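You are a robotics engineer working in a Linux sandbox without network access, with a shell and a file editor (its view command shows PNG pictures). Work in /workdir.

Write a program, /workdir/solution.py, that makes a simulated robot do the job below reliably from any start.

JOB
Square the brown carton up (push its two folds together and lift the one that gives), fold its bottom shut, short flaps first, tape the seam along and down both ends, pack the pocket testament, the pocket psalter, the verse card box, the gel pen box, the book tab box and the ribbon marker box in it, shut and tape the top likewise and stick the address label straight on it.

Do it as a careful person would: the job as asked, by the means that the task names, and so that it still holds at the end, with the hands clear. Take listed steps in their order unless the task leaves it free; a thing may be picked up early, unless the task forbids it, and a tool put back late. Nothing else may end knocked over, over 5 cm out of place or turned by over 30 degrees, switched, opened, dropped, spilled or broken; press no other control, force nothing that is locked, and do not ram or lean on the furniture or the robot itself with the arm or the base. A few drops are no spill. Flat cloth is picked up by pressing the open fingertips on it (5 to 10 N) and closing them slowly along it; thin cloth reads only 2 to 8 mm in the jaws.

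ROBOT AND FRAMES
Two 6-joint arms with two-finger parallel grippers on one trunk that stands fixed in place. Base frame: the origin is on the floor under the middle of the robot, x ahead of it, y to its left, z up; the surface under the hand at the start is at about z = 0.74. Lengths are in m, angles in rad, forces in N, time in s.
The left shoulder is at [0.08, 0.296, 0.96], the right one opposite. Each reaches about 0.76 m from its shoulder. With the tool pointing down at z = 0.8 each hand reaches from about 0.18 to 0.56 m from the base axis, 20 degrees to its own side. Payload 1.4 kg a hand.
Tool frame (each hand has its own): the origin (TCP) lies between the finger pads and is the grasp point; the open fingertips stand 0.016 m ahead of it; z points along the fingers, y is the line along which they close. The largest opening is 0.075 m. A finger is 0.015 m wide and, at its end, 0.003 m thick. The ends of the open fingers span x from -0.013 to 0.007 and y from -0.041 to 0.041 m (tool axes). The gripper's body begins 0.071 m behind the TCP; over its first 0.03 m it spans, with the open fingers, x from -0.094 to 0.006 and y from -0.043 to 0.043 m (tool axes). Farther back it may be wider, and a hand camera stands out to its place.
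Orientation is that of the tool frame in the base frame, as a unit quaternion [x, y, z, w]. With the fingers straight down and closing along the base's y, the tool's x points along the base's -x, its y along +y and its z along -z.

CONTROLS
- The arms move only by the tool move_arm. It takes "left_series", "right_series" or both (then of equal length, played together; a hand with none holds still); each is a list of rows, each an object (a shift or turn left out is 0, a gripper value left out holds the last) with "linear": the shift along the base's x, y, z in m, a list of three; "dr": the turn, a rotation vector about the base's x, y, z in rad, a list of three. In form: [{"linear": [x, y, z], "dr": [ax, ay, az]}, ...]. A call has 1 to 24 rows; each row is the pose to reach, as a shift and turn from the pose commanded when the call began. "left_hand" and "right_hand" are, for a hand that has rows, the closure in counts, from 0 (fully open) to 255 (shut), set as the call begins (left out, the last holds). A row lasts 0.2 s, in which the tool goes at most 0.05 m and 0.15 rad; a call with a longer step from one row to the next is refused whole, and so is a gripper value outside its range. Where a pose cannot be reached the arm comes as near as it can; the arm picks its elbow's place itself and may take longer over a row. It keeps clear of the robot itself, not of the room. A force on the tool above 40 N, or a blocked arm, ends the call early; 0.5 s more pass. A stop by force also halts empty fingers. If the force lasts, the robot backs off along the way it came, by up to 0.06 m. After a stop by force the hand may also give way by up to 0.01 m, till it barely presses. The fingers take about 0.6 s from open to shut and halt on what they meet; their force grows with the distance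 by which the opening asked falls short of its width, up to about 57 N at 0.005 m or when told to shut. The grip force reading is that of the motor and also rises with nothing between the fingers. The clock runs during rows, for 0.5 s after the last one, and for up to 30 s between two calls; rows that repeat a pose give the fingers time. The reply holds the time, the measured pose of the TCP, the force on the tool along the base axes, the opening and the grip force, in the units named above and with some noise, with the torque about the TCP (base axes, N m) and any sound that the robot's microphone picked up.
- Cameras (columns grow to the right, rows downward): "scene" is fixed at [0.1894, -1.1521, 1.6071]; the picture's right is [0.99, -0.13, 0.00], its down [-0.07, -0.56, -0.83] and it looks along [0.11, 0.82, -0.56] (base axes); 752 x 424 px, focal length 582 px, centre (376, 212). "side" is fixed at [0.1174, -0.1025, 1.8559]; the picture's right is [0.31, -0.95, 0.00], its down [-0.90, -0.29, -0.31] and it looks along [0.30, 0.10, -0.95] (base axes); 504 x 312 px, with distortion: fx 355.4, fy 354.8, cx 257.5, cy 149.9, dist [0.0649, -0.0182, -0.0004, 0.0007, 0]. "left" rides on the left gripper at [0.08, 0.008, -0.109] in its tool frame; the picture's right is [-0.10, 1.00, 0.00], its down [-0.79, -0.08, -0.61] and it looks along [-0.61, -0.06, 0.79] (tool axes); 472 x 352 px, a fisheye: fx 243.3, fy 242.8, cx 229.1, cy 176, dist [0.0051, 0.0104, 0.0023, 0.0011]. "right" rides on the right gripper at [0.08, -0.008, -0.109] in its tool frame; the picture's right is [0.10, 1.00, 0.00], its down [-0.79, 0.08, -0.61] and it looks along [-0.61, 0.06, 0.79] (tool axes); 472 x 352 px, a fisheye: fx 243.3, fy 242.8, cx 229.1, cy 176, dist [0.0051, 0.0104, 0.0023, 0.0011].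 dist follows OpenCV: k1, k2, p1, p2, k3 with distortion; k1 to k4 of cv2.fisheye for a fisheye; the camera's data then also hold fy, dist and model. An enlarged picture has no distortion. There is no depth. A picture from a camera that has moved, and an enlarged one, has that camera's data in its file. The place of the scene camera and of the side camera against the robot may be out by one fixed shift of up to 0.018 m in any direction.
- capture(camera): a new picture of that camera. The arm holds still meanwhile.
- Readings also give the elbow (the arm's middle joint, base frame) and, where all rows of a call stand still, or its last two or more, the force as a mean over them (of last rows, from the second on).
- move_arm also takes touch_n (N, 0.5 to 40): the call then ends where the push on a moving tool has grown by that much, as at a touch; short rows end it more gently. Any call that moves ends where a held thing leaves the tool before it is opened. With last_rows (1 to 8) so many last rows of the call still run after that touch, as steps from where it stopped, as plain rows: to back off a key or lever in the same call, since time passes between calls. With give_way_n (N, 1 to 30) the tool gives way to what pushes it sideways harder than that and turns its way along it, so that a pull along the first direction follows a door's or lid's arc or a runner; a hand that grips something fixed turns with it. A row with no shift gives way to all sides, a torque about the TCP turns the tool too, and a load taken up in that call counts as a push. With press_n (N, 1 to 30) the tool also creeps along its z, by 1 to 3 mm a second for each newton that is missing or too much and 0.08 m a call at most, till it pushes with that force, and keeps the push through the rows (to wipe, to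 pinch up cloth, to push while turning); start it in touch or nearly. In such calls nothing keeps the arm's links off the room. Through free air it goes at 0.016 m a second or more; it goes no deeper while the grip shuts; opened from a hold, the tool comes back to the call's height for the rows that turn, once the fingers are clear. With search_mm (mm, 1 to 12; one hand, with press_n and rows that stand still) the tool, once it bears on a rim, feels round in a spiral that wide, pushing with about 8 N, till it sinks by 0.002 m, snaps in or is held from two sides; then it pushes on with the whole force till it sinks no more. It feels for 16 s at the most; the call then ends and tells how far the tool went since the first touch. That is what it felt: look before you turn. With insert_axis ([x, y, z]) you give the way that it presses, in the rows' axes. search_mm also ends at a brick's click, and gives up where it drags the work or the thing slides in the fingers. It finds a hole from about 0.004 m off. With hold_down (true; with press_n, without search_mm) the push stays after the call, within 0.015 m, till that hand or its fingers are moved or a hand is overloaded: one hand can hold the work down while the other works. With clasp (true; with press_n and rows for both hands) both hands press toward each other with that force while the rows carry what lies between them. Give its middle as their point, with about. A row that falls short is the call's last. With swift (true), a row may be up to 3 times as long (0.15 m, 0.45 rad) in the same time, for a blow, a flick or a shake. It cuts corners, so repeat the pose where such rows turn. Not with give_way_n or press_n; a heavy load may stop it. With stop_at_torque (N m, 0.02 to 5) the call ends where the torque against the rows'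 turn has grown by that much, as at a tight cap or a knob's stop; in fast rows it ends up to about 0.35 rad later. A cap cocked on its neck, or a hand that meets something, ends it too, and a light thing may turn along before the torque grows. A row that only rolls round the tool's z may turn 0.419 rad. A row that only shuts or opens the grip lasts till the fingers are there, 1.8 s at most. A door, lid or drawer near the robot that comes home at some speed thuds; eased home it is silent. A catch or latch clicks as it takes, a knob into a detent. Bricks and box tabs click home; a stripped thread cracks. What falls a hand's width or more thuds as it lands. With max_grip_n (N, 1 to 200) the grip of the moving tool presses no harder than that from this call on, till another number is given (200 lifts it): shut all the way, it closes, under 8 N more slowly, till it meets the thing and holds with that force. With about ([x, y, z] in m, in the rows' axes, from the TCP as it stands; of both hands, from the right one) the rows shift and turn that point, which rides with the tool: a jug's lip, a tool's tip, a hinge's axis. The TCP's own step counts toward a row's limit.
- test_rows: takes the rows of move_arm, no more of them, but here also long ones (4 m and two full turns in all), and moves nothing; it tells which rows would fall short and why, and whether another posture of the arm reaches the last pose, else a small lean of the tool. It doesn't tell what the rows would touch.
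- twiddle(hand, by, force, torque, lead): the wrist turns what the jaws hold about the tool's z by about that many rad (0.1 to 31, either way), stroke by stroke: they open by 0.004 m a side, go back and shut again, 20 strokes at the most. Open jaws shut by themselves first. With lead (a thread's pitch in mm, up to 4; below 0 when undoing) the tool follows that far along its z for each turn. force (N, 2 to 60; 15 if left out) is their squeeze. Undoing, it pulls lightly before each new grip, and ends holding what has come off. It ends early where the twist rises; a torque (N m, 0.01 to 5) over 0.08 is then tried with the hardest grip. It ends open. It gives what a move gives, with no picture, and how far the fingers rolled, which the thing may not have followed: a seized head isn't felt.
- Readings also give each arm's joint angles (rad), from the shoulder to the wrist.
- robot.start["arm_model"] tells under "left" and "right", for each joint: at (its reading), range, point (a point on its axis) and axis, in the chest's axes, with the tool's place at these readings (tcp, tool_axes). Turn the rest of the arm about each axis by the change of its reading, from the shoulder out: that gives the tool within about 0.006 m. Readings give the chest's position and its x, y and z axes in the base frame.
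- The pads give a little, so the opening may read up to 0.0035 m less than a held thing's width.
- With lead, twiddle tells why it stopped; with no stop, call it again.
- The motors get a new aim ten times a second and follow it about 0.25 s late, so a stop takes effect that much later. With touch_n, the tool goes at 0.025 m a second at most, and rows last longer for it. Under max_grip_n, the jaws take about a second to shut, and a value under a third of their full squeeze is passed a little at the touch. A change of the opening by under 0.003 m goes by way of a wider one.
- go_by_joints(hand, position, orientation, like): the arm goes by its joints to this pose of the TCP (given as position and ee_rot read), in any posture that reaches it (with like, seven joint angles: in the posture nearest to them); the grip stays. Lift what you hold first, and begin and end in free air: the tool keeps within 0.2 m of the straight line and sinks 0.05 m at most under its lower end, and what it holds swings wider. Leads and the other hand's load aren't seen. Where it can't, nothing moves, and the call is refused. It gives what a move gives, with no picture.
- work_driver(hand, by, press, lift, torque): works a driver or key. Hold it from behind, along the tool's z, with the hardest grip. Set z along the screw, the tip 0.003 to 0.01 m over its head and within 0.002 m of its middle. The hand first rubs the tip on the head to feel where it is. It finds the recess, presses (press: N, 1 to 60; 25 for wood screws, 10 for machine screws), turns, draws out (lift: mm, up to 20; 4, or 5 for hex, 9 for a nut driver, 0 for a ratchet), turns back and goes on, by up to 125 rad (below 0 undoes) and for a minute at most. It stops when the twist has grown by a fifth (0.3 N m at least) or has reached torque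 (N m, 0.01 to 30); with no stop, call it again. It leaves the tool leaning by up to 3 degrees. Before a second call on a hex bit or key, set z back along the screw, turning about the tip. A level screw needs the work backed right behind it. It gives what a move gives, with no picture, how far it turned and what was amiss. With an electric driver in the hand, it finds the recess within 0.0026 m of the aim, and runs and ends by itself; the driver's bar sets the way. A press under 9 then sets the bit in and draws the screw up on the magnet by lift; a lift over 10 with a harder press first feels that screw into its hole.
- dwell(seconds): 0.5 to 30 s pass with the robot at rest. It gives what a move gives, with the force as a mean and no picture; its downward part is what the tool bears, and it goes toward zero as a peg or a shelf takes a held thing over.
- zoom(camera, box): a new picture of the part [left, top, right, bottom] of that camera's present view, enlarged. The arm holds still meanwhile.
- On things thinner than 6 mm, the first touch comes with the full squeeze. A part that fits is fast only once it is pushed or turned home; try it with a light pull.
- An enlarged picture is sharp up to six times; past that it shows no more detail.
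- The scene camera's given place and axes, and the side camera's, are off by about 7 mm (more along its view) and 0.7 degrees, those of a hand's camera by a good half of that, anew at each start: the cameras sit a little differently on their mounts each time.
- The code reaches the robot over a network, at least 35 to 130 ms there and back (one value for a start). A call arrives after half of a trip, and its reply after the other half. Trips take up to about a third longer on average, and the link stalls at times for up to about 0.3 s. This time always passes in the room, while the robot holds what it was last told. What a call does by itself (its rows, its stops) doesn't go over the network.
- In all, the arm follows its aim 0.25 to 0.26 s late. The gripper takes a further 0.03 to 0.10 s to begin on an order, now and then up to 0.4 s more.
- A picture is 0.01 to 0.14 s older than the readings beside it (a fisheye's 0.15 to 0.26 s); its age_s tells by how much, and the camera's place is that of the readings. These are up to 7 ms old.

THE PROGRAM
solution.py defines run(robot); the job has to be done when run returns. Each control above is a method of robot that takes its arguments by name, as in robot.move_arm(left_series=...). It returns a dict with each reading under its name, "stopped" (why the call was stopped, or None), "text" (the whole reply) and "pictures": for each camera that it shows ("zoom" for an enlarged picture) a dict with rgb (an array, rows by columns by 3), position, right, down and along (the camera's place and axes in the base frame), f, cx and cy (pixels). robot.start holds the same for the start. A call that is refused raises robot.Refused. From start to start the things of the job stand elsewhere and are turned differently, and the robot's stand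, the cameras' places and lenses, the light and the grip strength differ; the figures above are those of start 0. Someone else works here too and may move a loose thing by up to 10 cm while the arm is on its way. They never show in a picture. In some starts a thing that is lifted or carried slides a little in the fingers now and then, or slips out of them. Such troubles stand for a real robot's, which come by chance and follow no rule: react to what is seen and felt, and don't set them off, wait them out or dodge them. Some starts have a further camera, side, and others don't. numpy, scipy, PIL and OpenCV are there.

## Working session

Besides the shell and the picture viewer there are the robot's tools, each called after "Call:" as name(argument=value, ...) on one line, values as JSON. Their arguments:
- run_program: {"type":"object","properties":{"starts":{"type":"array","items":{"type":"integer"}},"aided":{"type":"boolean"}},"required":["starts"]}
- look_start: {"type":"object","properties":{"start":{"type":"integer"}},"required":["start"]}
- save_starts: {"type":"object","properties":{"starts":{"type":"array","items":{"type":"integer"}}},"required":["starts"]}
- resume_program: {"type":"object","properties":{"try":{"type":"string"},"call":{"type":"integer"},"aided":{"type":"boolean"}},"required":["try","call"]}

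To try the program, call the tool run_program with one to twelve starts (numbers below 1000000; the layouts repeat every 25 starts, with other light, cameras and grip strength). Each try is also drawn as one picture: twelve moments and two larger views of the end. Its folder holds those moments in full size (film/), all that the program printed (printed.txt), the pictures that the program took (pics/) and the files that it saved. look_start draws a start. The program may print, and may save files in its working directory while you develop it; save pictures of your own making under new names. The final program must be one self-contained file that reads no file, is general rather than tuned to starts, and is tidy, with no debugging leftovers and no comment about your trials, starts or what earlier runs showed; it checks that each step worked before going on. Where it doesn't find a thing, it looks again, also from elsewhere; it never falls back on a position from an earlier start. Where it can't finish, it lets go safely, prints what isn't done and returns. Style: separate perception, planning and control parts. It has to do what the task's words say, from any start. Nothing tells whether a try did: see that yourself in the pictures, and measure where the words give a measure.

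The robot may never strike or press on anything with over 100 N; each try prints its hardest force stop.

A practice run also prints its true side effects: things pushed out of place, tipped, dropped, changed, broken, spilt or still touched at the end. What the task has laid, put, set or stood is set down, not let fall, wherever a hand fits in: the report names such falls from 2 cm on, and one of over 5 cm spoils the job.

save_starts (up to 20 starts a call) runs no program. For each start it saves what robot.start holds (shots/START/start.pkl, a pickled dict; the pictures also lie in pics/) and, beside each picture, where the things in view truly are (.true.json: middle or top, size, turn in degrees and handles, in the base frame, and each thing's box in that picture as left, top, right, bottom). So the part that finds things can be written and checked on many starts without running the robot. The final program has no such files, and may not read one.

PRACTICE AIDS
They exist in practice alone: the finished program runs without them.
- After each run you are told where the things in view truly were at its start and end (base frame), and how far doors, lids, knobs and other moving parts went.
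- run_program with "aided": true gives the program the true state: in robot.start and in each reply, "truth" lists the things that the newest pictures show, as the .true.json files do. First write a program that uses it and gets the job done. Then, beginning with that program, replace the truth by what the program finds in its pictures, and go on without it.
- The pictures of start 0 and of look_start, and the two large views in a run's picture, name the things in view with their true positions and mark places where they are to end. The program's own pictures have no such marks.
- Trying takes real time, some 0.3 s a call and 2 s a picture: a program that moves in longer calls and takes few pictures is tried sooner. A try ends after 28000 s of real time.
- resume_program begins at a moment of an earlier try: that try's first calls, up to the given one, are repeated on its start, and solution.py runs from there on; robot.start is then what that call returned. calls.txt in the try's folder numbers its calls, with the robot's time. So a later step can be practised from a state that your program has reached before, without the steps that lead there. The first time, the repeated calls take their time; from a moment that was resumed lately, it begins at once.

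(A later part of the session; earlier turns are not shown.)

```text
truly, at the start (base frame, m): brown carton middle [0.389, 0.088, 0.742], turned -77.0 degrees; pocket testament middle [0.319, 0.254, 0.752], turned -84.0 degrees; brown carton inside top [0.345, 0.078, 0.818], turned -77.0 degrees; pocket psalter middle [0.335, 0.352, 0.749], turned -117.0 degrees; verse card box middle [0.432, 0.259, 0.752], turned -90.0 degrees; gel pen box middle [0.565, 0.36, 0.751], turned -9.0 degrees; book tab box middle [0.471, 0.387, 0.75], turned 179.0 degrees; ribbon marker box middle [0.659, 0.241, 0.75], turned -103.0 degrees; address label middle [0.388, -0.429, 0.815], turned -101.0 degrees; brown carton back bottom flap middle [0.336, -0.078, 0.751], turned to 0.0 degrees (shut 90.0, open 0.0); brown carton front bottom flap middle [0.302, 0.068, 0.742], turned to 0.0 degrees (shut 90.0, open 0.0); brown carton left bottom flap middle [0.298, 0.103, 0.748], turned to 0.0 degrees (shut 90.0, open 0.0); brown carton right bottom flap middle [0.347, -0.111, 0.744], turned to -0.0 degrees (shut 90.0, open 0.0); brown carton back wall middle [0.422, -0.058, 0.751], turned to 178.0 degrees (shut 90.0, open 0.0); brown carton left wall middle [0.381, 0.122, 0.748], turned to 2.0 degrees (shut 90.0, open 0.0); brown carton back top flap middle [0.509, -0.038, 0.751], turned to 0.0 degrees (shut 90.0, open 0.0)
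truly, at the end (base frame, m): brown carton middle [0.477, 0.02, 0.792], turned -85.0 degrees; pocket testament middle [0.373, -0.048, 0.759], turned -167.0 degrees; brown carton inside top [0.401, 0.013, 0.748], turned -85.0 degrees; pocket psalter middle [0.376, -0.053, 0.78], turned -175.0 degrees; verse card box middle [0.373, -0.046, 0.801], turned -174.0 degrees; gel pen box middle [0.438, -0.021, 0.758], turned -174.0 degrees; book tab box middle [0.439, -0.039, 0.799], turned 6.0 degrees; ribbon marker box middle [0.442, -0.041, 0.779], turned -175.0 degrees; address label middle [0.362, 0.009, 0.845], turned 5.0 degrees; brown carton right top flap middle [0.407, -0.06, 0.839], turned to 90.0 degrees (shut 90.0, open 0.0); brown carton left top flap middle [0.394, 0.086, 0.839], turned to 90.6 degrees (shut 90.0, open 0.0); brown carton back top flap middle [0.362, 0.01, 0.843], turned to 90.3 degrees (shut 90.0, open 0.0); brown carton right wall middle [0.41, -0.098, 0.792], turned to 90.0 degrees (shut 90.0, open 0.0); brown carton left wall middle [0.39, 0.125, 0.792], turned to 90.0 degrees (shut 90.0, open 0.0); brown carton back wall middle [0.324, 0.006, 0.792], turned to 90.0 degrees (shut 90.0, open 0.0); brown carton front top flap middle [0.439, 0.016, 0.843], turned to 90.2 degrees (shut 90.0, open 0.0)
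truly, parts that move: brown carton back bottom flap turns from 90 (shut) to 0 (open) degrees: 0 at the start, 0 to 90.8 on the way, 90 at the end; brown carton front bottom flap turns from 90 (shut) to 0 (open) degrees: 0 at the start, 0 to 90.8 on the way, 90 at the end; brown carton left bottom flap turns from 90 (shut) to 0 (open) degrees: 0 at the start, 0 to 156.8 on the way, 89.9 at the end; brown carton right bottom flap turns from 90 (shut) to 0 (open) degrees: -0 at the start, -0 to 149.8 on the way, 89.7 at the end; brown carton back wall turns from 90 (shut) to 0 (open) degrees: 178 at the start, 45 to 178 on the way, 90 at the end; brown carton left wall turns from 90 (shut) to 0 (open) degrees: 2 at the start, 2 to 135.1 on the way, 90 at the end; brown carton back top flap turns from 90 (shut) to 0 (open) degrees: 0 at the start, 0 to 90.6 on the way, 90.3 at the end; brown carton left top flap turns from 90 (shut) to 0 (open) degrees: 0 at the start, 0 to 153.1 on the way, 90.6 at the end

start 513: the program ran to its end; ended at 1620 s after 729 calls; force stops 0; side effects: none; picture: runs/105_start513/film.png
truly, at the start (base frame, m): brown carton middle [0.395, 0.111, 0.742], turned -94.0 degrees; pocket testament middle [0.243, 0.28, 0.752], turned 162.0 degrees; brown carton inside top [0.351, 0.114, 0.818], turned -94.0 degrees; pocket psalter middle [0.279, 0.417, 0.749], turned -129.0 degrees; verse card box middle [0.39, 0.291, 0.752], turned 17.0 degrees; gel pen box middle [0.496, 0.354, 0.751], turned 11.0 degrees; book tab box middle [0.392, 0.405, 0.75], turned 89.0 degrees; ribbon marker box middle [0.623, 0.419, 0.75], turned 168.0 degrees; address label middle [0.324, -0.387, 0.815], turned -92.0 degrees; brown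 carton back bottom flap middle [0.298, -0.033, 0.751], turned to 0.0 degrees (shut 90.0, open 0.0); brown carton back wall middle [0.386, -0.038, 0.751], turned to 178.0 degrees (shut 90.0, open 0.0); brown carton front bottom flap middle [0.307, 0.117, 0.742], turned to 0.0 degrees (shut 90.0, open 0.0); brown carton left bottom flap middle [0.313, 0.151, 0.748], turned to 0.0 degrees (shut 90.0, open 0.0); brown carton left wall middle [0.398, 0.146, 0.748], turned to 2.0 degrees (shut 90.0, open 0.0); brown carton back top flap middle [0.475, -0.044, 0.751], turned to 0.0 degrees (shut 90.0, open 0.0); brown carton front top flap middle [0.484, 0.106, 0.742], turned to 0.0 degrees (shut 90.0, open 0.0)
truly, at the end (base frame, m): brown carton middle [0.486, 0.032, 0.792], turned -84.0 degrees; pocket testament middle [0.378, -0.035, 0.759], turned 8.0 degrees; brown carton inside top [0.41, 0.024, 0.748], turned -84.0 degrees; pocket psalter middle [0.385, -0.04, 0.78], turned -174.0 degrees; verse card box middle [0.384, -0.038, 0.801], turned 6.0 degrees; gel pen box middle [0.446, -0.003, 0.758], turned 6.0 degrees; book tab box middle [0.45, -0.037, 0.799], turned 7.0 degrees; ribbon marker box middle [0.449, -0.026, 0.779], turned 7.0 degrees; address label middle [0.369, 0.011, 0.845], turned 6.0 degrees; brown carton right top flap middle [0.417, -0.052, 0.839], turned to 90.0 degrees (shut 90.0, open 0.0); brown carton back top flap middle [0.372, 0.015, 0.843], turned to 90.3 degrees (shut 90.0, open 0.0); brown carton left top flap middle [0.404, 0.095, 0.838], turned to 91.2 degrees (shut 90.0, open 0.0); brown carton right wall middle [0.422, -0.09, 0.792], turned to 88.0 degrees (shut 90.0, open 0.0); brown carton back wall middle [0.334, 0.011, 0.792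], turned to 92.0 degrees (shut 90.0, open 0.0); brown carton left wall middle [0.398, 0.133, 0.792], turned to 88.0 degrees (shut 90.0, open 0.0); brown carton front top flap middle [0.448, 0.028, 0.843], turned to 90.1 degrees (shut 90.0, open 0.0)
truly, parts that move: brown carton back bottom flap turns from 90 (shut) to 0 (open) degrees: 0 at the start, 0 to 90.5 on the way, 90 at the end; brown carton back wall turns from 90 (shut) to 0 (open) degrees: 178 at the start, 45 to 178 on the way, 92 at the end; brown carton front bottom flap turns from 90 (shut) to 0 (open) degrees: 0 at the start, 0 to 90.5 on the way, 90 at the end; brown carton left bottom flap turns from 90 (shut) to 0 (open) degrees: 0 at the start, 0 to 151.3 on the way, 89.7 at the end; brown carton left wall turns from 90 (shut) to 0 (open) degrees: 2 at the start, 2 to 135 on the way, 88 at the end; brown carton back top flap turns from 90 (shut) to 0 (open) degrees: 0 at the start, 0 to 91 on the way, 90.3 at the end; brown carton front top flap turns from 90 (shut) to 0 (open) degrees: 0 at the start, -2.2 to 90.4 on the way, 90.1 at the end; brown carton right wall turns from 90 (shut) to 0 (open) degrees: 2 at the start, 2 to 90.7 on the way, 88 at the end

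start 514: the program ran to its end; ended at 1525 s after 701 calls; force stops 0; side effects: none; picture: runs/105_start514/film.png
truly, at the start (base frame, m): brown carton middle [0.349, 0.066, 0.742], turned -89.0 degrees; pocket testament middle [0.318, 0.26, 0.752], turned -9.0 degrees; brown carton inside top [0.305, 0.065, 0.818], turned -89.0 degrees; pocket psalter middle [0.246, 0.383, 0.749], turned -146.0 degrees; verse card box middle [0.417, 0.258, 0.752], turned -95.0 degrees; gel pen box middle [0.513, 0.332, 0.751], turned 5.0 degrees; book tab box middle [0.4, 0.357, 0.75], turned 11.0 degrees; ribbon marker box middle [0.616, 0.334, 0.75], turned 20.0 degrees; address label middle [0.358, -0.441, 0.815], turned -85.0 degrees; brown carton back bottom flap middle [0.264, -0.086, 0.751], turned to 0.0 degrees (shut 90.0, open 0.0); brown carton back wall middle [0.353, -0.084, 0.751], turned to 178.0 degrees (shut 90.0, open 0.0); brown carton front bottom flap middle [0.26, 0.064, 0.742], turned to 0.0 degrees (shut 90.0, open 0.0); brown carton right bottom flap middle [0.269, -0.121, 0.744], turned to -0.0 degrees (shut 90.0, open 0.0); brown carton left bottom flap middle [0.263, 0.099, 0.748], turned to 0.0 degrees (shut 90.0, open 0.0); brown carton left wall middle [0.348, 0.101, 0.748], turned to 2.0 degrees (shut 90.0, open 0.0); brown carton back top flap middle [0.442, -0.081, 0.751], turned to 0.0 degrees (shut 90.0, open 0.0)
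truly, at the end (base frame, m): brown carton middle [0.481, -0.012, 0.792], turned -89.0 degrees; pocket testament middle [0.375, -0.072, 0.759], turned 1.0 degrees; brown carton inside top [0.404, -0.013, 0.748], turned -89.0 degrees; pocket psalter middle [0.375, -0.066, 0.78], turned -179.0 degrees; verse card box middle [0.374, -0.071, 0.801], turned -179.0 degrees; gel pen box middle [0.439, -0.034, 0.758], turned -179.0 degrees; book tab box middle [0.439, -0.073, 0.799], turned 1.0 degrees; ribbon marker box middle [0.441, -0.062, 0.779], turned 2.0 degrees; address label middle [0.364, -0.013, 0.845], turned 2.0 degrees; brown carton right top flap middle [0.404, -0.09, 0.839], turned to 90.0 degrees (shut 90.0, open 0.0); brown carton left top flap middle [0.405, 0.058, 0.838], turned to 91.2 degrees (shut 90.0, open 0.0); brown carton back top flap middle [0.366, -0.019, 0.843], turned to 90.3 degrees (shut 90.0, open 0.0); brown carton right wall middle [0.406, -0.128, 0.792], turned to 88.1 degrees (shut 90.0, open 0.0); brown carton left wall middle [0.403, 0.096, 0.792], turned to 88.1 degrees (shut 90.0, open 0.0); brown carton back wall middle [0.328, -0.019, 0.792], turned to 91.9 degrees (shut 90.0, open 0.0); brown carton front top flap middle [0.443, -0.013, 0.843], turned to 90.1 degrees (shut 90.0, open 0.0)
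truly, parts that move: brown carton back bottom flap turns from 90 (shut) to 0 (open) degrees: 0 at the start, 0 to 90.4 on the way, 90 at the end; brown carton back wall turns from 90 (shut) to 0 (open) degrees: 178 at the start, 45 to 178 on the way, 91.9 at the end; brown carton front bottom flap turns from 90 (shut) to 0 (open) degrees: 0 at the start, 0 to 90.4 on the way, 90 at the end; brown carton right bottom flap turns from 90 (shut) to 0 (open) degrees: -0 at the start, -0 to 153.8 on the way, 89.7 at the end; brown carton left bottom flap turns from 90 (shut) to 0 (open) degrees: 0 at the start, 0 to 150.3 on the way, 89.7 at the end; brown carton left wall turns from 90 (shut) to 0 (open) degrees: 2 at the start, 2 to 114.7 on the way, 88.1 at the end; brown carton back top flap turns from 90 (shut) to 0 (open) degrees: 0 at the start, 0 to 91 on the way, 90.3 at the end; brown carton left top flap turns from 90 (shut) to 0 (open) degrees: 0 at the start, 0 to 154.1 on the way, 91.2 at the end

start 515: the program ran to its end; ended at 1533 s after 698 calls; force stops 0; side effects: none; picture: runs/105_start515/film.png
truly, at the start (base frame, m): brown carton middle [0.37, 0.144, 0.742], turned -103.0 degrees; pocket testament middle [0.282, 0.345, 0.752], turned -15.0 degrees; brown carton inside top [0.326, 0.154, 0.818], turned -103.0 degrees; pocket psalter middle [0.308, 0.447, 0.749], turned 76.0 degrees; verse card box middle [0.415, 0.326, 0.752], turned -105.0 degrees; gel pen box middle [0.522, 0.327, 0.751], turned 174.0 degrees; book tab box middle [0.416, 0.426, 0.75], turned 57.0 degrees; ribbon marker box middle [0.622, 0.36, 0.75], turned 98.0 degrees; address label middle [0.346, -0.389, 0.815], turned -88.0 degrees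; brown carton back bottom flap middle [0.249, 0.018, 0.751], turned to 0.0 degrees (shut 90.0, open 0.0); brown carton back wall middle [0.335, -0.002, 0.751], turned to 178.0 degrees (shut 90.0, open 0.0); brown carton right bottom flap middle [0.244, -0.017, 0.744], turned to -0.0 degrees (shut 90.0, open 0.0); brown carton right wall middle [0.327, -0.036, 0.744], turned to 2.0 degrees (shut 90.0, open 0.0); brown carton back top flap middle [0.422, -0.022, 0.751], turned to 0.0 degrees (shut 90.0, open 0.0); brown carton left bottom flap middle [0.295, 0.198, 0.748], turned to 0.0 degrees (shut 90.0, open 0.0); brown carton right top flap middle [0.41, -0.056, 0.744], turned to -0.0 degrees (shut 90.0, open 0.0)
truly, at the end (base frame, m): brown carton middle [0.497, 0.039, 0.792], turned -88.0 degrees; pocket testament middle [0.39, -0.023, 0.759], turned -174.0 degrees; brown carton inside top [0.42, 0.036, 0.748], turned -88.0 degrees; pocket psalter middle [0.39, -0.026, 0.78], turned 3.0 degrees; verse card box middle [0.39, -0.022, 0.801], turned -179.0 degrees; gel pen box middle [0.454, 0.007, 0.758], turned 3.0 degrees; book tab box middle [0.454, -0.026, 0.799], turned 2.0 degrees; ribbon marker box middle [0.455, -0.016, 0.779], turned 3.0 degrees; address label middle [0.38, 0.021, 0.845], turned 3.0 degrees; brown carton right top flap middle [0.422, -0.041, 0.839], turned to 90.0 degrees (shut 90.0, open 0.0); brown carton back top flap middle [0.382, 0.028, 0.843], turned to 90.3 degrees (shut 90.0, open 0.0); brown carton left top flap middle [0.419, 0.106, 0.838], turned to 92.3 degrees (shut 90.0, open 0.0); brown carton right wall middle [0.425, -0.079, 0.792], turned to 87.6 degrees (shut 90.0, open 0.0); brown carton back wall middle [0.344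, 0.026, 0.792], turned to 92.4 degrees (shut 90.0, open 0.0); brown carton left wall middle [0.416, 0.144, 0.792], turned to 87.6 degrees (shut 90.0, open 0.0); brown carton front top flap middle [0.459, 0.037, 0.843], turned to 90.1 degrees (shut 90.0, open 0.0)
truly, parts that move: brown carton back bottom flap turns from 90 (shut) to 0 (open) degrees: 0 at the start, 0 to 90.4 on the way, 90 at the end; brown carton back wall turns from 90 (shut) to 0 (open) degrees: 178 at the start, 45 to 178 on the way, 92.4 at the end; brown carton right bottom flap turns from 90 (shut) to 0 (open) degrees: -0 at the start, -0 to 148.7 on the way, 89.7 at the end; brown carton right wall turns from 90 (shut) to 0 (open) degrees: 2 at the start, 2 to 135 on the way, 87.6 at the end; brown carton back top flap turns from 90 (shut) to 0 (open) degrees: 0 at the start, 0 to 90.8 on the way, 90.3 at the end; brown carton left bottom flap turns from 90 (shut) to 0 (open) degrees: 0 at the start, 0 to 152.5 on the way, 89.7 at the end; brown carton right top flap turns from 90 (shut) to 0 (open) degrees: -0 at the start, -1.7 to 109.2 on the way, 90 at the end; brown carton left wall turns from 90 (shut) to 0 (open) degrees: 2 at the start, 2 to 112.6 on the way, 87.6 at the end

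start 516: the program ran to its end; ended at 601 s after 281 calls; force stops 0; side effects: none; picture: runs/105_start516/film.png
truly, at the start (base frame, m): brown carton middle [0.485, -0.019, 0.742], turned -74.0 degrees; pocket testament middle [0.394, 0.157, 0.752], turned -72.0 degrees; brown carton inside top [0.443, -0.031, 0.818], turned -74.0 degrees; pocket psalter middle [0.376, 0.296, 0.749], turned -94.0 degrees; verse card box middle [0.52, 0.205, 0.752], turned -95.0 degrees; gel pen box middle [0.694, 0.162, 0.751], turned 91.0 degrees; book tab box middle [0.487, 0.297, 0.75], turned 67.0 degrees; ribbon marker box middle [0.752, 0.254, 0.75], turned 134.0 degrees; address label middle [0.503, -0.534, 0.815], turned -90.0 degrees; brown carton left bottom flap middle [0.394, -0.008, 0.748], turned to 0.0 degrees (shut 90.0, open 0.0); brown carton front bottom flap middle [0.4, -0.043, 0.742], turned to 0.1 degrees (shut 90.0, open 0.0); brown carton left wall middle [0.476, 0.015, 0.748], turned to 2.0 degrees (shut 90.0, open 0.0); brown carton back bottom flap middle [0.441, -0.187, 0.751], turned to 0.0 degrees (shut 90.0, open 0.0); brown carton left top flap middle [0.557, 0.039, 0.748], turned to 0.0 degrees (shut 90.0, open 0.0); brown carton front top flap middle [0.571, 0.006, 0.742], turned to 0.0 degrees (shut 90.0, open 0.0); brown carton right bottom flap middle [0.455, -0.22, 0.744], turned to -0.0 degrees (shut 90.0, open 0.0)
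truly, at the end (base frame, m): brown carton middle [0.31, -0.049, 0.866], turned -94.0 degrees; pocket testament middle [0.394, 0.157, 0.752], turned -72.0 degrees; brown carton inside top [0.387, -0.054, 0.911], turned -94.0 degrees; pocket psalter middle [0.376, 0.296, 0.749], turned -94.0 degrees; verse card box middle [0.52, 0.205, 0.752], turned -95.0 degrees; gel pen box middle [0.694, 0.162, 0.751], turned 91.0 degrees; book tab box middle [0.487, 0.297, 0.75], turned 67.0 degrees; ribbon marker box middle [0.752, 0.254, 0.75], turned 134.0 degrees; address label middle [0.503, -0.534, 0.815], turned -90.0 degrees; brown carton right bottom flap middle [0.383, -0.129, 0.913], turned to 90.7 degrees (shut 90.0, open 0.0); brown carton left bottom flap middle [0.391, 0.018, 0.913], turned to 90.9 degrees (shut 90.0, open 0.0); brown carton front bottom flap middle [0.348, -0.051, 0.917], turned to 90.3 degrees (shut 90.0, open 0.0); brown carton right wall middle [0.38, -0.167, 0.866], turned to 89.0 degrees (shut 90.0, open 0.0); brown carton left wall middle [0.394, 0.056, 0.866], turned to 89.0 degrees (shut 90.0, open 0.0); brown carton back bottom flap middle [0.425, -0.059, 0.917], turned to 90.3 degrees (shut 90.0, open 0.0); brown carton back wall middle [0.463, -0.061, 0.866], turned to 91.0 degrees (shut 90.0, open 0.0)
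truly, parts that move: brown carton left bottom flap turns from 90 (shut) to 0 (open) degrees: 0 at the start, 0 to 152.3 on the way, 90.9 at the end; brown carton front bottom flap turns from 90 (shut) to 0 (open) degrees: 0.1 at the start, 0.1 to 90.6 on the way, 90.3 at the end; brown carton left wall turns from 90 (shut) to 0 (open) degrees: 2 at the start, 2 to 112.8 on the way, 89 at the end; brown carton back bottom flap turns from 90 (shut) to 0 (open) degrees: 0 at the start, 0 to 90.6 on the way, 90.3 at the end; brown carton left top flap turns from 90 (shut) to 0 (open) degrees: 0 at the start, 0 to 3.7 on the way, 1.2 at the end; brown carton front top flap turns from 90 (shut) to 0 (open) degrees: 0 at the start, 0 to 0.1 on the way, 0.1 at the end; brown carton right bottom flap turns from 90 (shut) to 0 (open) degrees: -0 at the start, -0 to 152.6 on the way, 90.7 at the end; brown carton back wall turns from 90 (shut) to 0 (open) degrees: 178 at the start, 45 to 178 on the way, 91 at the end

start 517: the program ran to its end; ended at 1292 s after 623 calls; force stops 0; side effects: kit psalter on the floor; kit psalter was dropped, not set down; pocket psalter was let fall 74 cm into its place; picture: runs/105_start517/film.png
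truly, at the start (base frame, m): brown carton middle [0.334, 0.1, 0.742], turned -114.0 degrees; pocket testament middle [0.274, 0.306, 0.752], turned 89.0 degrees; brown carton inside top [0.294, 0.119, 0.818], turned -114.0 degrees; pocket psalter middle [0.213, 0.407, 0.749], turned -82.0 degrees; verse card box middle [0.637, 0.426, 0.752], turned -176.0 degrees; gel pen box middle [0.445, 0.325, 0.751], turned -90.0 degrees; book tab box middle [0.373, 0.423, 0.75], turned -113.0 degrees; ribbon marker box middle [0.523, 0.42, 0.75], turned 150.0 degrees; address label middle [0.414, -0.385, 0.815], turned -97.0 degrees; brown carton back wall middle [0.273, -0.036, 0.751], turned to 178.0 degrees (shut 90.0, open 0.0); brown carton back bottom flap middle [0.192, 0.0, 0.751], turned to 0.0 degrees (shut 90.0, open 0.0); brown carton back top flap middle [0.354, -0.073, 0.751], turned to 0.0 degrees (shut 90.0, open 0.0); brown carton front bottom flap middle [0.253, 0.137, 0.742], turned to 0.0 degrees (shut 90.0, open 0.0); brown carton left wall middle [0.349, 0.132, 0.748], turned to 2.0 degrees (shut 90.0, open 0.0); brown carton left bottom flap middle [0.271, 0.167, 0.748], turned to 0.0 degrees (shut 90.0, open 0.0); brown carton front top flap middle [0.415, 0.064, 0.742], turned to 0.0 degrees (shut 90.0, open 0.0)
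truly, at the end (base frame, m): brown carton middle [0.461, 0.02, 0.792], turned -83.0 degrees; pocket testament middle [0.361, -0.049, 0.759], turned 8.0 degrees; brown carton inside top [0.385, 0.01, 0.748], turned -83.0 degrees; pocket psalter middle [0.282, 0.542, 0.009], turned -120.0 degrees; verse card box middle [0.363, -0.053, 0.783], turned 9.0 degrees; gel pen box middle [0.422, -0.012, 0.758], turned -172.0 degrees; book tab box middle [0.425, -0.041, 0.799], turned -172.0 degrees; ribbon marker box middle [0.427, -0.038, 0.779], turned 8.0 degrees; address label middle [0.414, -0.385, 0.815], turned -97.0 degrees; brown carton right top flap middle [0.399, -0.101, 0.877], turned to -0.0 degrees (shut 90.0, open 0.0); brown carton left top flap middle [0.371, 0.12, 0.877], turned to 1.0 degrees (shut 90.0, open 0.0); brown carton back top flap middle [0.309, 0.001, 0.881], turned to 1.0 degrees (shut 90.0, open 0.0); brown carton right wall middle [0.399, -0.101, 0.792], turned to 90.1 degrees (shut 90.0, open 0.0); brown carton left wall middle [0.371, 0.121, 0.792], turned to 90.1 degrees (shut 90.0, open 0.0); brown carton back wall middle [0.309, 0.001, 0.792], turned to 89.9 degrees (shut 90.0, open 0.0); brown carton front top flap middle [0.461, 0.02, 0.881], turned to -0.2 degrees (shut 90.0, open 0.0)
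truly, parts that move: brown carton back wall turns from 90 (shut) to 0 (open) degrees: 178 at the start, 45 to 178 on the way, 89.9 at the end; brown carton back bottom flap turns from 90 (shut) to 0 (open) degrees: 0 at the start, 0 to 90.7 on the way, 90.2 at the end; brown carton back top flap turns from 90 (shut) to 0 (open) degrees: 0 at the start, 0 to 1 on the way, 1 at the end; brown carton front bottom flap turns from 90 (shut) to 0 (open) degrees: 0 at the start, 0 to 90.7 on the way, 90.3 at the end; brown carton left wall turns from 90 (shut) to 0 (open) degrees: 2 at the start, 2 to 135.1 on the way, 90.1 at the end; brown carton left bottom flap turns from 90 (shut) to 0 (open) degrees: 0 at the start, 0 to 155 on the way, 90 at the end; brown carton front top flap turns from 90 (shut) to 0 (open) degrees: 0 at the start, -2.1 to 0.7 on the way, -0.2 at the end; brown carton right top flap turns from 90 (shut) to 0 (open) degrees: -0 at the start, -0 to -0 on the way, -0 at the end

start 518: the program ran to its end; ended at 1543 s after 708 calls; force stops 0; side effects: none; picture: runs/105_start518/film.png
truly, at the start (base frame, m): brown carton middle [0.41, -0.04, 0.742], turned -73.0 degrees; pocket testament middle [0.405, 0.142, 0.752], turned -77.0 degrees; brown carton inside top [0.367, -0.053, 0.818], turned -73.0 degrees; pocket psalter middle [0.405, 0.254, 0.749], turned -41.0 degrees; verse card box middle [0.57, 0.083, 0.752], turned -150.0 degrees; gel pen box middle [0.637, 0.238, 0.751], turned -179.0 degrees; book tab box middle [0.508, 0.233, 0.75], turned -161.0 degrees; ribbon marker box middle [0.756, 0.249, 0.75], turned 159.0 degrees; address label middle [0.438, -0.534, 0.815], turned -85.0 degrees; brown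 carton left bottom flap middle [0.318, -0.031, 0.748], turned to 0.0 degrees (shut 90.0, open 0.0); brown carton front bottom flap middle [0.325, -0.065, 0.742], turned to 0.0 degrees (shut 90.0, open 0.0); brown carton left wall middle [0.4, -0.006, 0.748], turned to 2.0 degrees (shut 90.0, open 0.0); brown carton back bottom flap middle [0.368, -0.209, 0.751], turned to 0.0 degrees (shut 90.0, open 0.0); brown carton back wall middle [0.453, -0.183, 0.751], turned to 178.0 degrees (shut 90.0, open 0.0); brown carton left top flap middle [0.481, 0.018, 0.748], turned to 0.0 degrees (shut 90.0, open 0.0); brown carton front top flap middle [0.495, -0.014, 0.742], turned to 0.0 degrees (shut 90.0, open 0.0)
truly, at the end (base frame, m): brown carton middle [0.511, -0.053, 0.792], turned -94.0 degrees; pocket testament middle [0.395, -0.111, 0.759], turned 178.0 degrees; brown carton inside top [0.434, -0.049, 0.748], turned -94.0 degrees; pocket psalter middle [0.402, -0.11, 0.78], turned 176.0 degrees; verse card box middle [0.4, -0.11, 0.801], turned 177.0 degrees; gel pen box middle [0.464, -0.089, 0.758], turned 178.0 degrees; book tab box middle [0.465, -0.118, 0.799], turned 176.0 degrees; ribbon marker box middle [0.466, -0.105, 0.779], turned -2.0 degrees; address label middle [0.396, -0.048, 0.845], turned -3.0 degrees; brown carton right top flap middle [0.428, -0.125, 0.839], turned to 90.0 degrees (shut 90.0, open 0.0); brown carton back top flap middle [0.395, -0.052, 0.843], turned to 90.3 degrees (shut 90.0, open 0.0); brown carton left top flap middle [0.44, 0.022, 0.839], turned to 90.0 degrees (shut 90.0, open 0.0); brown carton right wall middle [0.427, -0.163, 0.792], turned to 87.5 degrees (shut 90.0, open 0.0); brown carton back wall middle [0.357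, -0.05, 0.792], turned to 92.5 degrees (shut 90.0, open 0.0); brown carton left wall middle [0.441, 0.06, 0.792], turned to 87.5 degrees (shut 90.0, open 0.0); brown carton front top flap middle [0.473, -0.051, 0.843], turned to 90.1 degrees (shut 90.0, open 0.0)
truly, parts that move: brown carton left bottom flap turns from 90 (shut) to 0 (open) degrees: 0 at the start, 0 to 148.9 on the way, 89.7 at the end; brown carton front bottom flap turns from 90 (shut) to 0 (open) degrees: 0 at the start, 0 to 90.4 on the way, 90 at the end; brown carton left wall turns from 90 (shut) to 0 (open) degrees: 2 at the start, 2 to 116.7 on the way, 87.5 at the end; brown carton back bottom flap turns from 90 (shut) to 0 (open) degrees: 0 at the start, 0 to 90.4 on the way, 90 at the end; brown carton back wall turns from 90 (shut) to 0 (open) degrees: 178 at the start, 45 to 178 on the way, 92.5 at the end; brown carton left top flap turns from 90 (shut) to 0 (open) degrees: 0 at the start, 0 to 151.4 on the way, 90 at the end; brown carton front top flap turns from 90 (shut) to 0 (open) degrees: 0 at the start, -3 to 90.4 on the way, 90.1 at the end; brown carton back top flap turns from 90 (shut) to 0 (open) degrees: 0 at the start, 0 to 90.8 on the way, 90.3 at the end

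start 519: the program ran to its end; ended at 1585 s after 721 calls; force stops 0; side effects: none; picture: runs/105_start519/film.png
truly, at the start (base frame, m): brown carton middle [0.435, 0.059, 0.742], turned -77.0 degrees; pocket testament middle [0.356, 0.24, 0.752], turned 100.0 degrees; brown carton inside top [0.392, 0.048, 0.818], turned -77.0 degrees; pocket psalter middle [0.333, 0.333, 0.749], turned -100.0 degrees; verse card box middle [0.489, 0.28, 0.752], turned -94.0 degrees; gel pen box middle [0.583, 0.328, 0.751], turned 171.0 degrees; book tab box middle [0.461, 0.359, 0.75], turned -78.0 degrees; ribbon marker box middle [0.722, 0.296, 0.75], turned 50.0 degrees; address label middle [0.403, -0.443, 0.815], turned -83.0 degrees; brown carton front bottom flap middle [0.349, 0.038, 0.742], turned to 0.0 degrees (shut 90.0, open 0.0); brown carton left bottom flap middle [0.344, 0.073, 0.748], turned to 0.0 degrees (shut 90.0, open 0.0); brown carton back bottom flap middle [0.383, -0.108, 0.751], turned to 0.0 degrees (shut 90.0, open 0.0); brown carton right bottom flap middle [0.395, -0.141, 0.744], turned to -0.0 degrees (shut 90.0, open 0.0); brown carton left wall middle [0.427, 0.093, 0.748], turned to 2.0 degrees (shut 90.0, open 0.0); brown carton back wall middle [0.47, -0.087, 0.751], turned to 178.0 degrees (shut 90.0, open 0.0); brown carton left top flap middle [0.51, 0.112, 0.748], turned to 0.0 degrees (shut 90.0, open 0.0)
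truly, at the end (base frame, m): brown carton middle [0.498, -0.027, 0.792], turned -90.0 degrees; pocket testament middle [0.389, -0.089, 0.759], turned 1.0 degrees; brown carton inside top [0.421, -0.027, 0.748], turned -90.0 degrees; pocket psalter middle [0.388, -0.086, 0.78], turned 180.0 degrees; verse card box middle [0.388, -0.087, 0.801], turned 180.0 degrees; gel pen box middle [0.454, -0.057, 0.758], turned 0.0 degrees; book tab box middle [0.454, -0.087, 0.799], turned -179.0 degrees; ribbon marker box middle [0.453, -0.081, 0.779], turned 0.0 degrees; address label middle [0.38, -0.027, 0.845], turned 0.0 degrees; brown carton right top flap middle [0.42, -0.102, 0.839], turned to 90.0 degrees (shut 90.0, open 0.0); brown carton left top flap middle [0.422, 0.045, 0.838], turned to 91.8 degrees (shut 90.0, open 0.0); brown carton back top flap middle [0.382, -0.031, 0.843], turned to 90.3 degrees (shut 90.0, open 0.0); brown carton right wall middle [0.421, -0.141, 0.792], turned to 88.5 degrees (shut 90.0, open 0.0); brown carton left wall middle [0.421, 0.083, 0.792], turned to 88.5 degrees (shut 90.0, open 0.0); brown carton back wall middle [0.344, -0.031, 0.792], turned to 91.5 degrees (shut 90.0, open 0.0); brown carton front top flap middle [0.459, -0.027, 0.843], turned to 90.1 degrees (shut 90.0, open 0.0)
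truly, parts that move: brown carton front bottom flap turns from 90 (shut) to 0 (open) degrees: 0 at the start, 0 to 90.4 on the way, 90 at the end; brown carton left bottom flap turns from 90 (shut) to 0 (open) degrees: 0 at the start, 0 to 156 on the way, 89.7 at the end; brown carton back bottom flap turns from 90 (shut) to 0 (open) degrees: 0 at the start, 0 to 90.5 on the way, 90 at the end; brown carton right bottom flap turns from 90 (shut) to 0 (open) degrees: -0 at the start, -0 to 153.8 on the way, 89.7 at the end; brown carton left wall turns from 90 (shut) to 0 (open) degrees: 2 at the start, 2 to 108.1 on the way, 88.5 at the end; brown carton back wall turns from 90 (shut) to 0 (open) degrees: 178 at the start, 45 to 178 on the way, 91.5 at the end; brown carton left top flap turns from 90 (shut) to 0 (open) degrees: 0 at the start, 0 to 155 on the way, 91.8 at the end; brown carton right wall turns from 90 (shut) to 0 (open) degrees: 2 at the start, 2 to 135 on the way, 88.5 at the end

start 520: the program ran to its end; ended at 1573 s after 697 calls; force stops 0; side effects: none; picture: runs/105_start520/film.png
truly, at the start (base frame, m): brown carton middle [0.391, -0.035, 0.742], turned -83.0 degrees; pocket testament middle [0.367, 0.148, 0.752], turned -90.0 degrees; brown carton inside top [0.347, -0.041, 0.818], turned -83.0 degrees; pocket psalter middle [0.338, 0.266, 0.749], turned 145.0 degrees; verse card box middle [0.467, 0.167, 0.752], turned -20.0 degrees; gel pen box middle [0.569, 0.195, 0.751], turned 179.0 degrees; book tab box middle [0.446, 0.273, 0.75], turned -112.0 degrees; ribbon marker box middle [0.688, 0.202, 0.75], turned -148.0 degrees; address label middle [0.415, -0.531, 0.815], turned -98.0 degrees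; brown carton back bottom flap middle [0.322, -0.195, 0.751], turned to 0.0 degrees (shut 90.0, open 0.0); brown carton front bottom flap middle [0.303, -0.046, 0.742], turned to 0.0 degrees (shut 90.0, open 0.0); brown carton left bottom flap middle [0.302, -0.011, 0.748], turned to 0.0 degrees (shut 90.0, open 0.0); brown carton back wall middle [0.41, -0.184, 0.751], turned to 178.0 degrees (shut 90.0, open 0.0); brown carton right bottom flap middle [0.33, -0.229, 0.744], turned to -0.0 degrees (shut 90.0, open 0.0); brown carton left wall middle [0.387, 0.0, 0.748], turned to 2.0 degrees (shut 90.0, open 0.0); brown carton right wall middle [0.414, -0.219, 0.744], turned to 2.0 degrees (shut 90.0, open 0.0)
truly, at the end (base frame, m): brown carton middle [0.487, -0.036, 0.792], turned -93.0 degrees; pocket testament middle [0.377, -0.09, 0.759], turned 178.0 degrees; brown carton inside top [0.41, -0.032, 0.748], turned -93.0 degrees; pocket psalter middle [0.376, -0.091, 0.78], turned -2.0 degrees; verse card box middle [0.375, -0.089, 0.801], turned -3.0 degrees; gel pen box middle [0.442, -0.069, 0.758], turned 177.0 degrees; book tab box middle [0.442, -0.101, 0.799], turned 178.0 degrees; ribbon marker box middle [0.441, -0.094, 0.779], turned 178.0 degrees; address label middle [0.37, -0.027, 0.845], turned -3.0 degrees; brown carton right top flap middle [0.405, -0.108, 0.839], turned to 90.0 degrees (shut 90.0, open 0.0); brown carton back top flap middle [0.371, -0.036, 0.843], turned to 90.3 degrees (shut 90.0, open 0.0); brown carton left top flap middle [0.416, 0.039, 0.838], turned to 91.2 degrees (shut 90.0, open 0.0); brown carton right wall middle [0.404, -0.146, 0.792], turned to 87.6 degrees (shut 90.0, open 0.0); brown carton back wall middle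 [0.333, -0.033, 0.792], turned to 92.4 degrees (shut 90.0, open 0.0); brown carton left wall middle [0.416, 0.077, 0.792], turned to 87.6 degrees (shut 90.0, open 0.0); brown carton front top flap middle [0.449, -0.034, 0.843], turned to 90.1 degrees (shut 90.0, open 0.0)
truly, parts that move: brown carton back bottom flap turns from 90 (shut) to 0 (open) degrees: 0 at the start, 0 to 90.3 on the way, 90 at the end; brown carton front bottom flap turns from 90 (shut) to 0 (open) degrees: 0 at the start, 0 to 90.3 on the way, 90 at the end; brown carton left bottom flap turns from 90 (shut) to 0 (open) degrees: 0 at the start, 0 to 151.5 on the way, 89.7 at the end; brown carton back wall turns from 90 (shut) to 0 (open) degrees: 178 at the start, 45 to 178 on the way, 92.4 at the end; brown carton right bottom flap turns from 90 (shut) to 0 (open) degrees: -0 at the start, -0 to 150.2 on the way, 89.7 at the end; brown carton left wall turns from 90 (shut) to 0 (open) degrees: 2 at the start, 2 to 114.5 on the way, 87.6 at the end; brown carton right wall turns from 90 (shut) to 0 (open) degrees: 2 at the start, 2 to 135.1 on the way, 87.6 at the end; brown carton back top flap turns from 90 (shut) to 0 (open) degrees: 0 at the start, 0 to 90.8 on the way, 90.3 at the end
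```

```bash
cd /workdir; W=130 tools/sum 105
```

```text
500 step 18 call 736 1605s cpu 117 end
  x7: pack the goods: stopped in row 2 (left hand): the held thing left the tool; the commanded pose is now the measured one
503 step 18 call 715 1567s cpu 126 end
507 step 18 call 728 1570s cpu 119 end
  x9: pack the goods: stopped in row 2 (left hand): the held thing left the tool; the commanded pose is now the measured one
512 step 18 call 722 1622s cpu 124 end
  x7: pack the goods: stopped in row 8 (left hand): the held thing left the tool; the commanded pose is now the measured one
513 step 18 call 729 1620s cpu 132 end
514 step 18 call 701 1525s cpu 121 end
515 step 18 call 698 1533s cpu 116 end
516 step 4 call 174 377s cpu 40 tape the bottom
  x2   4: tape the bottom: there is no room for the hands
  x4: tape the bottom: stopped in row 6 (right hand): the held thing left the tool; the commanded pose is now the measured one
  x4: FAIL gave up
517 step 12 call 562 1202s cpu 101 pack the goods
  x2   9: pack the goods: not to be seen: pocket psalter
  x3   12: pack the goods: not to be seen: pocket psalter
  x12: FAIL gave up
518 step 18 call 708 1543s cpu 115 end
519 step 18 call 721 1585s cpu 114 end
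  x7: pack the goods: stopped in row 2 (left hand): the held thing left the tool; the commanded pose is now the measured one
  x12: pack the goods: the book tab box is no longer where it was
520 step 18 call 697 1573s cpu 107 end
```

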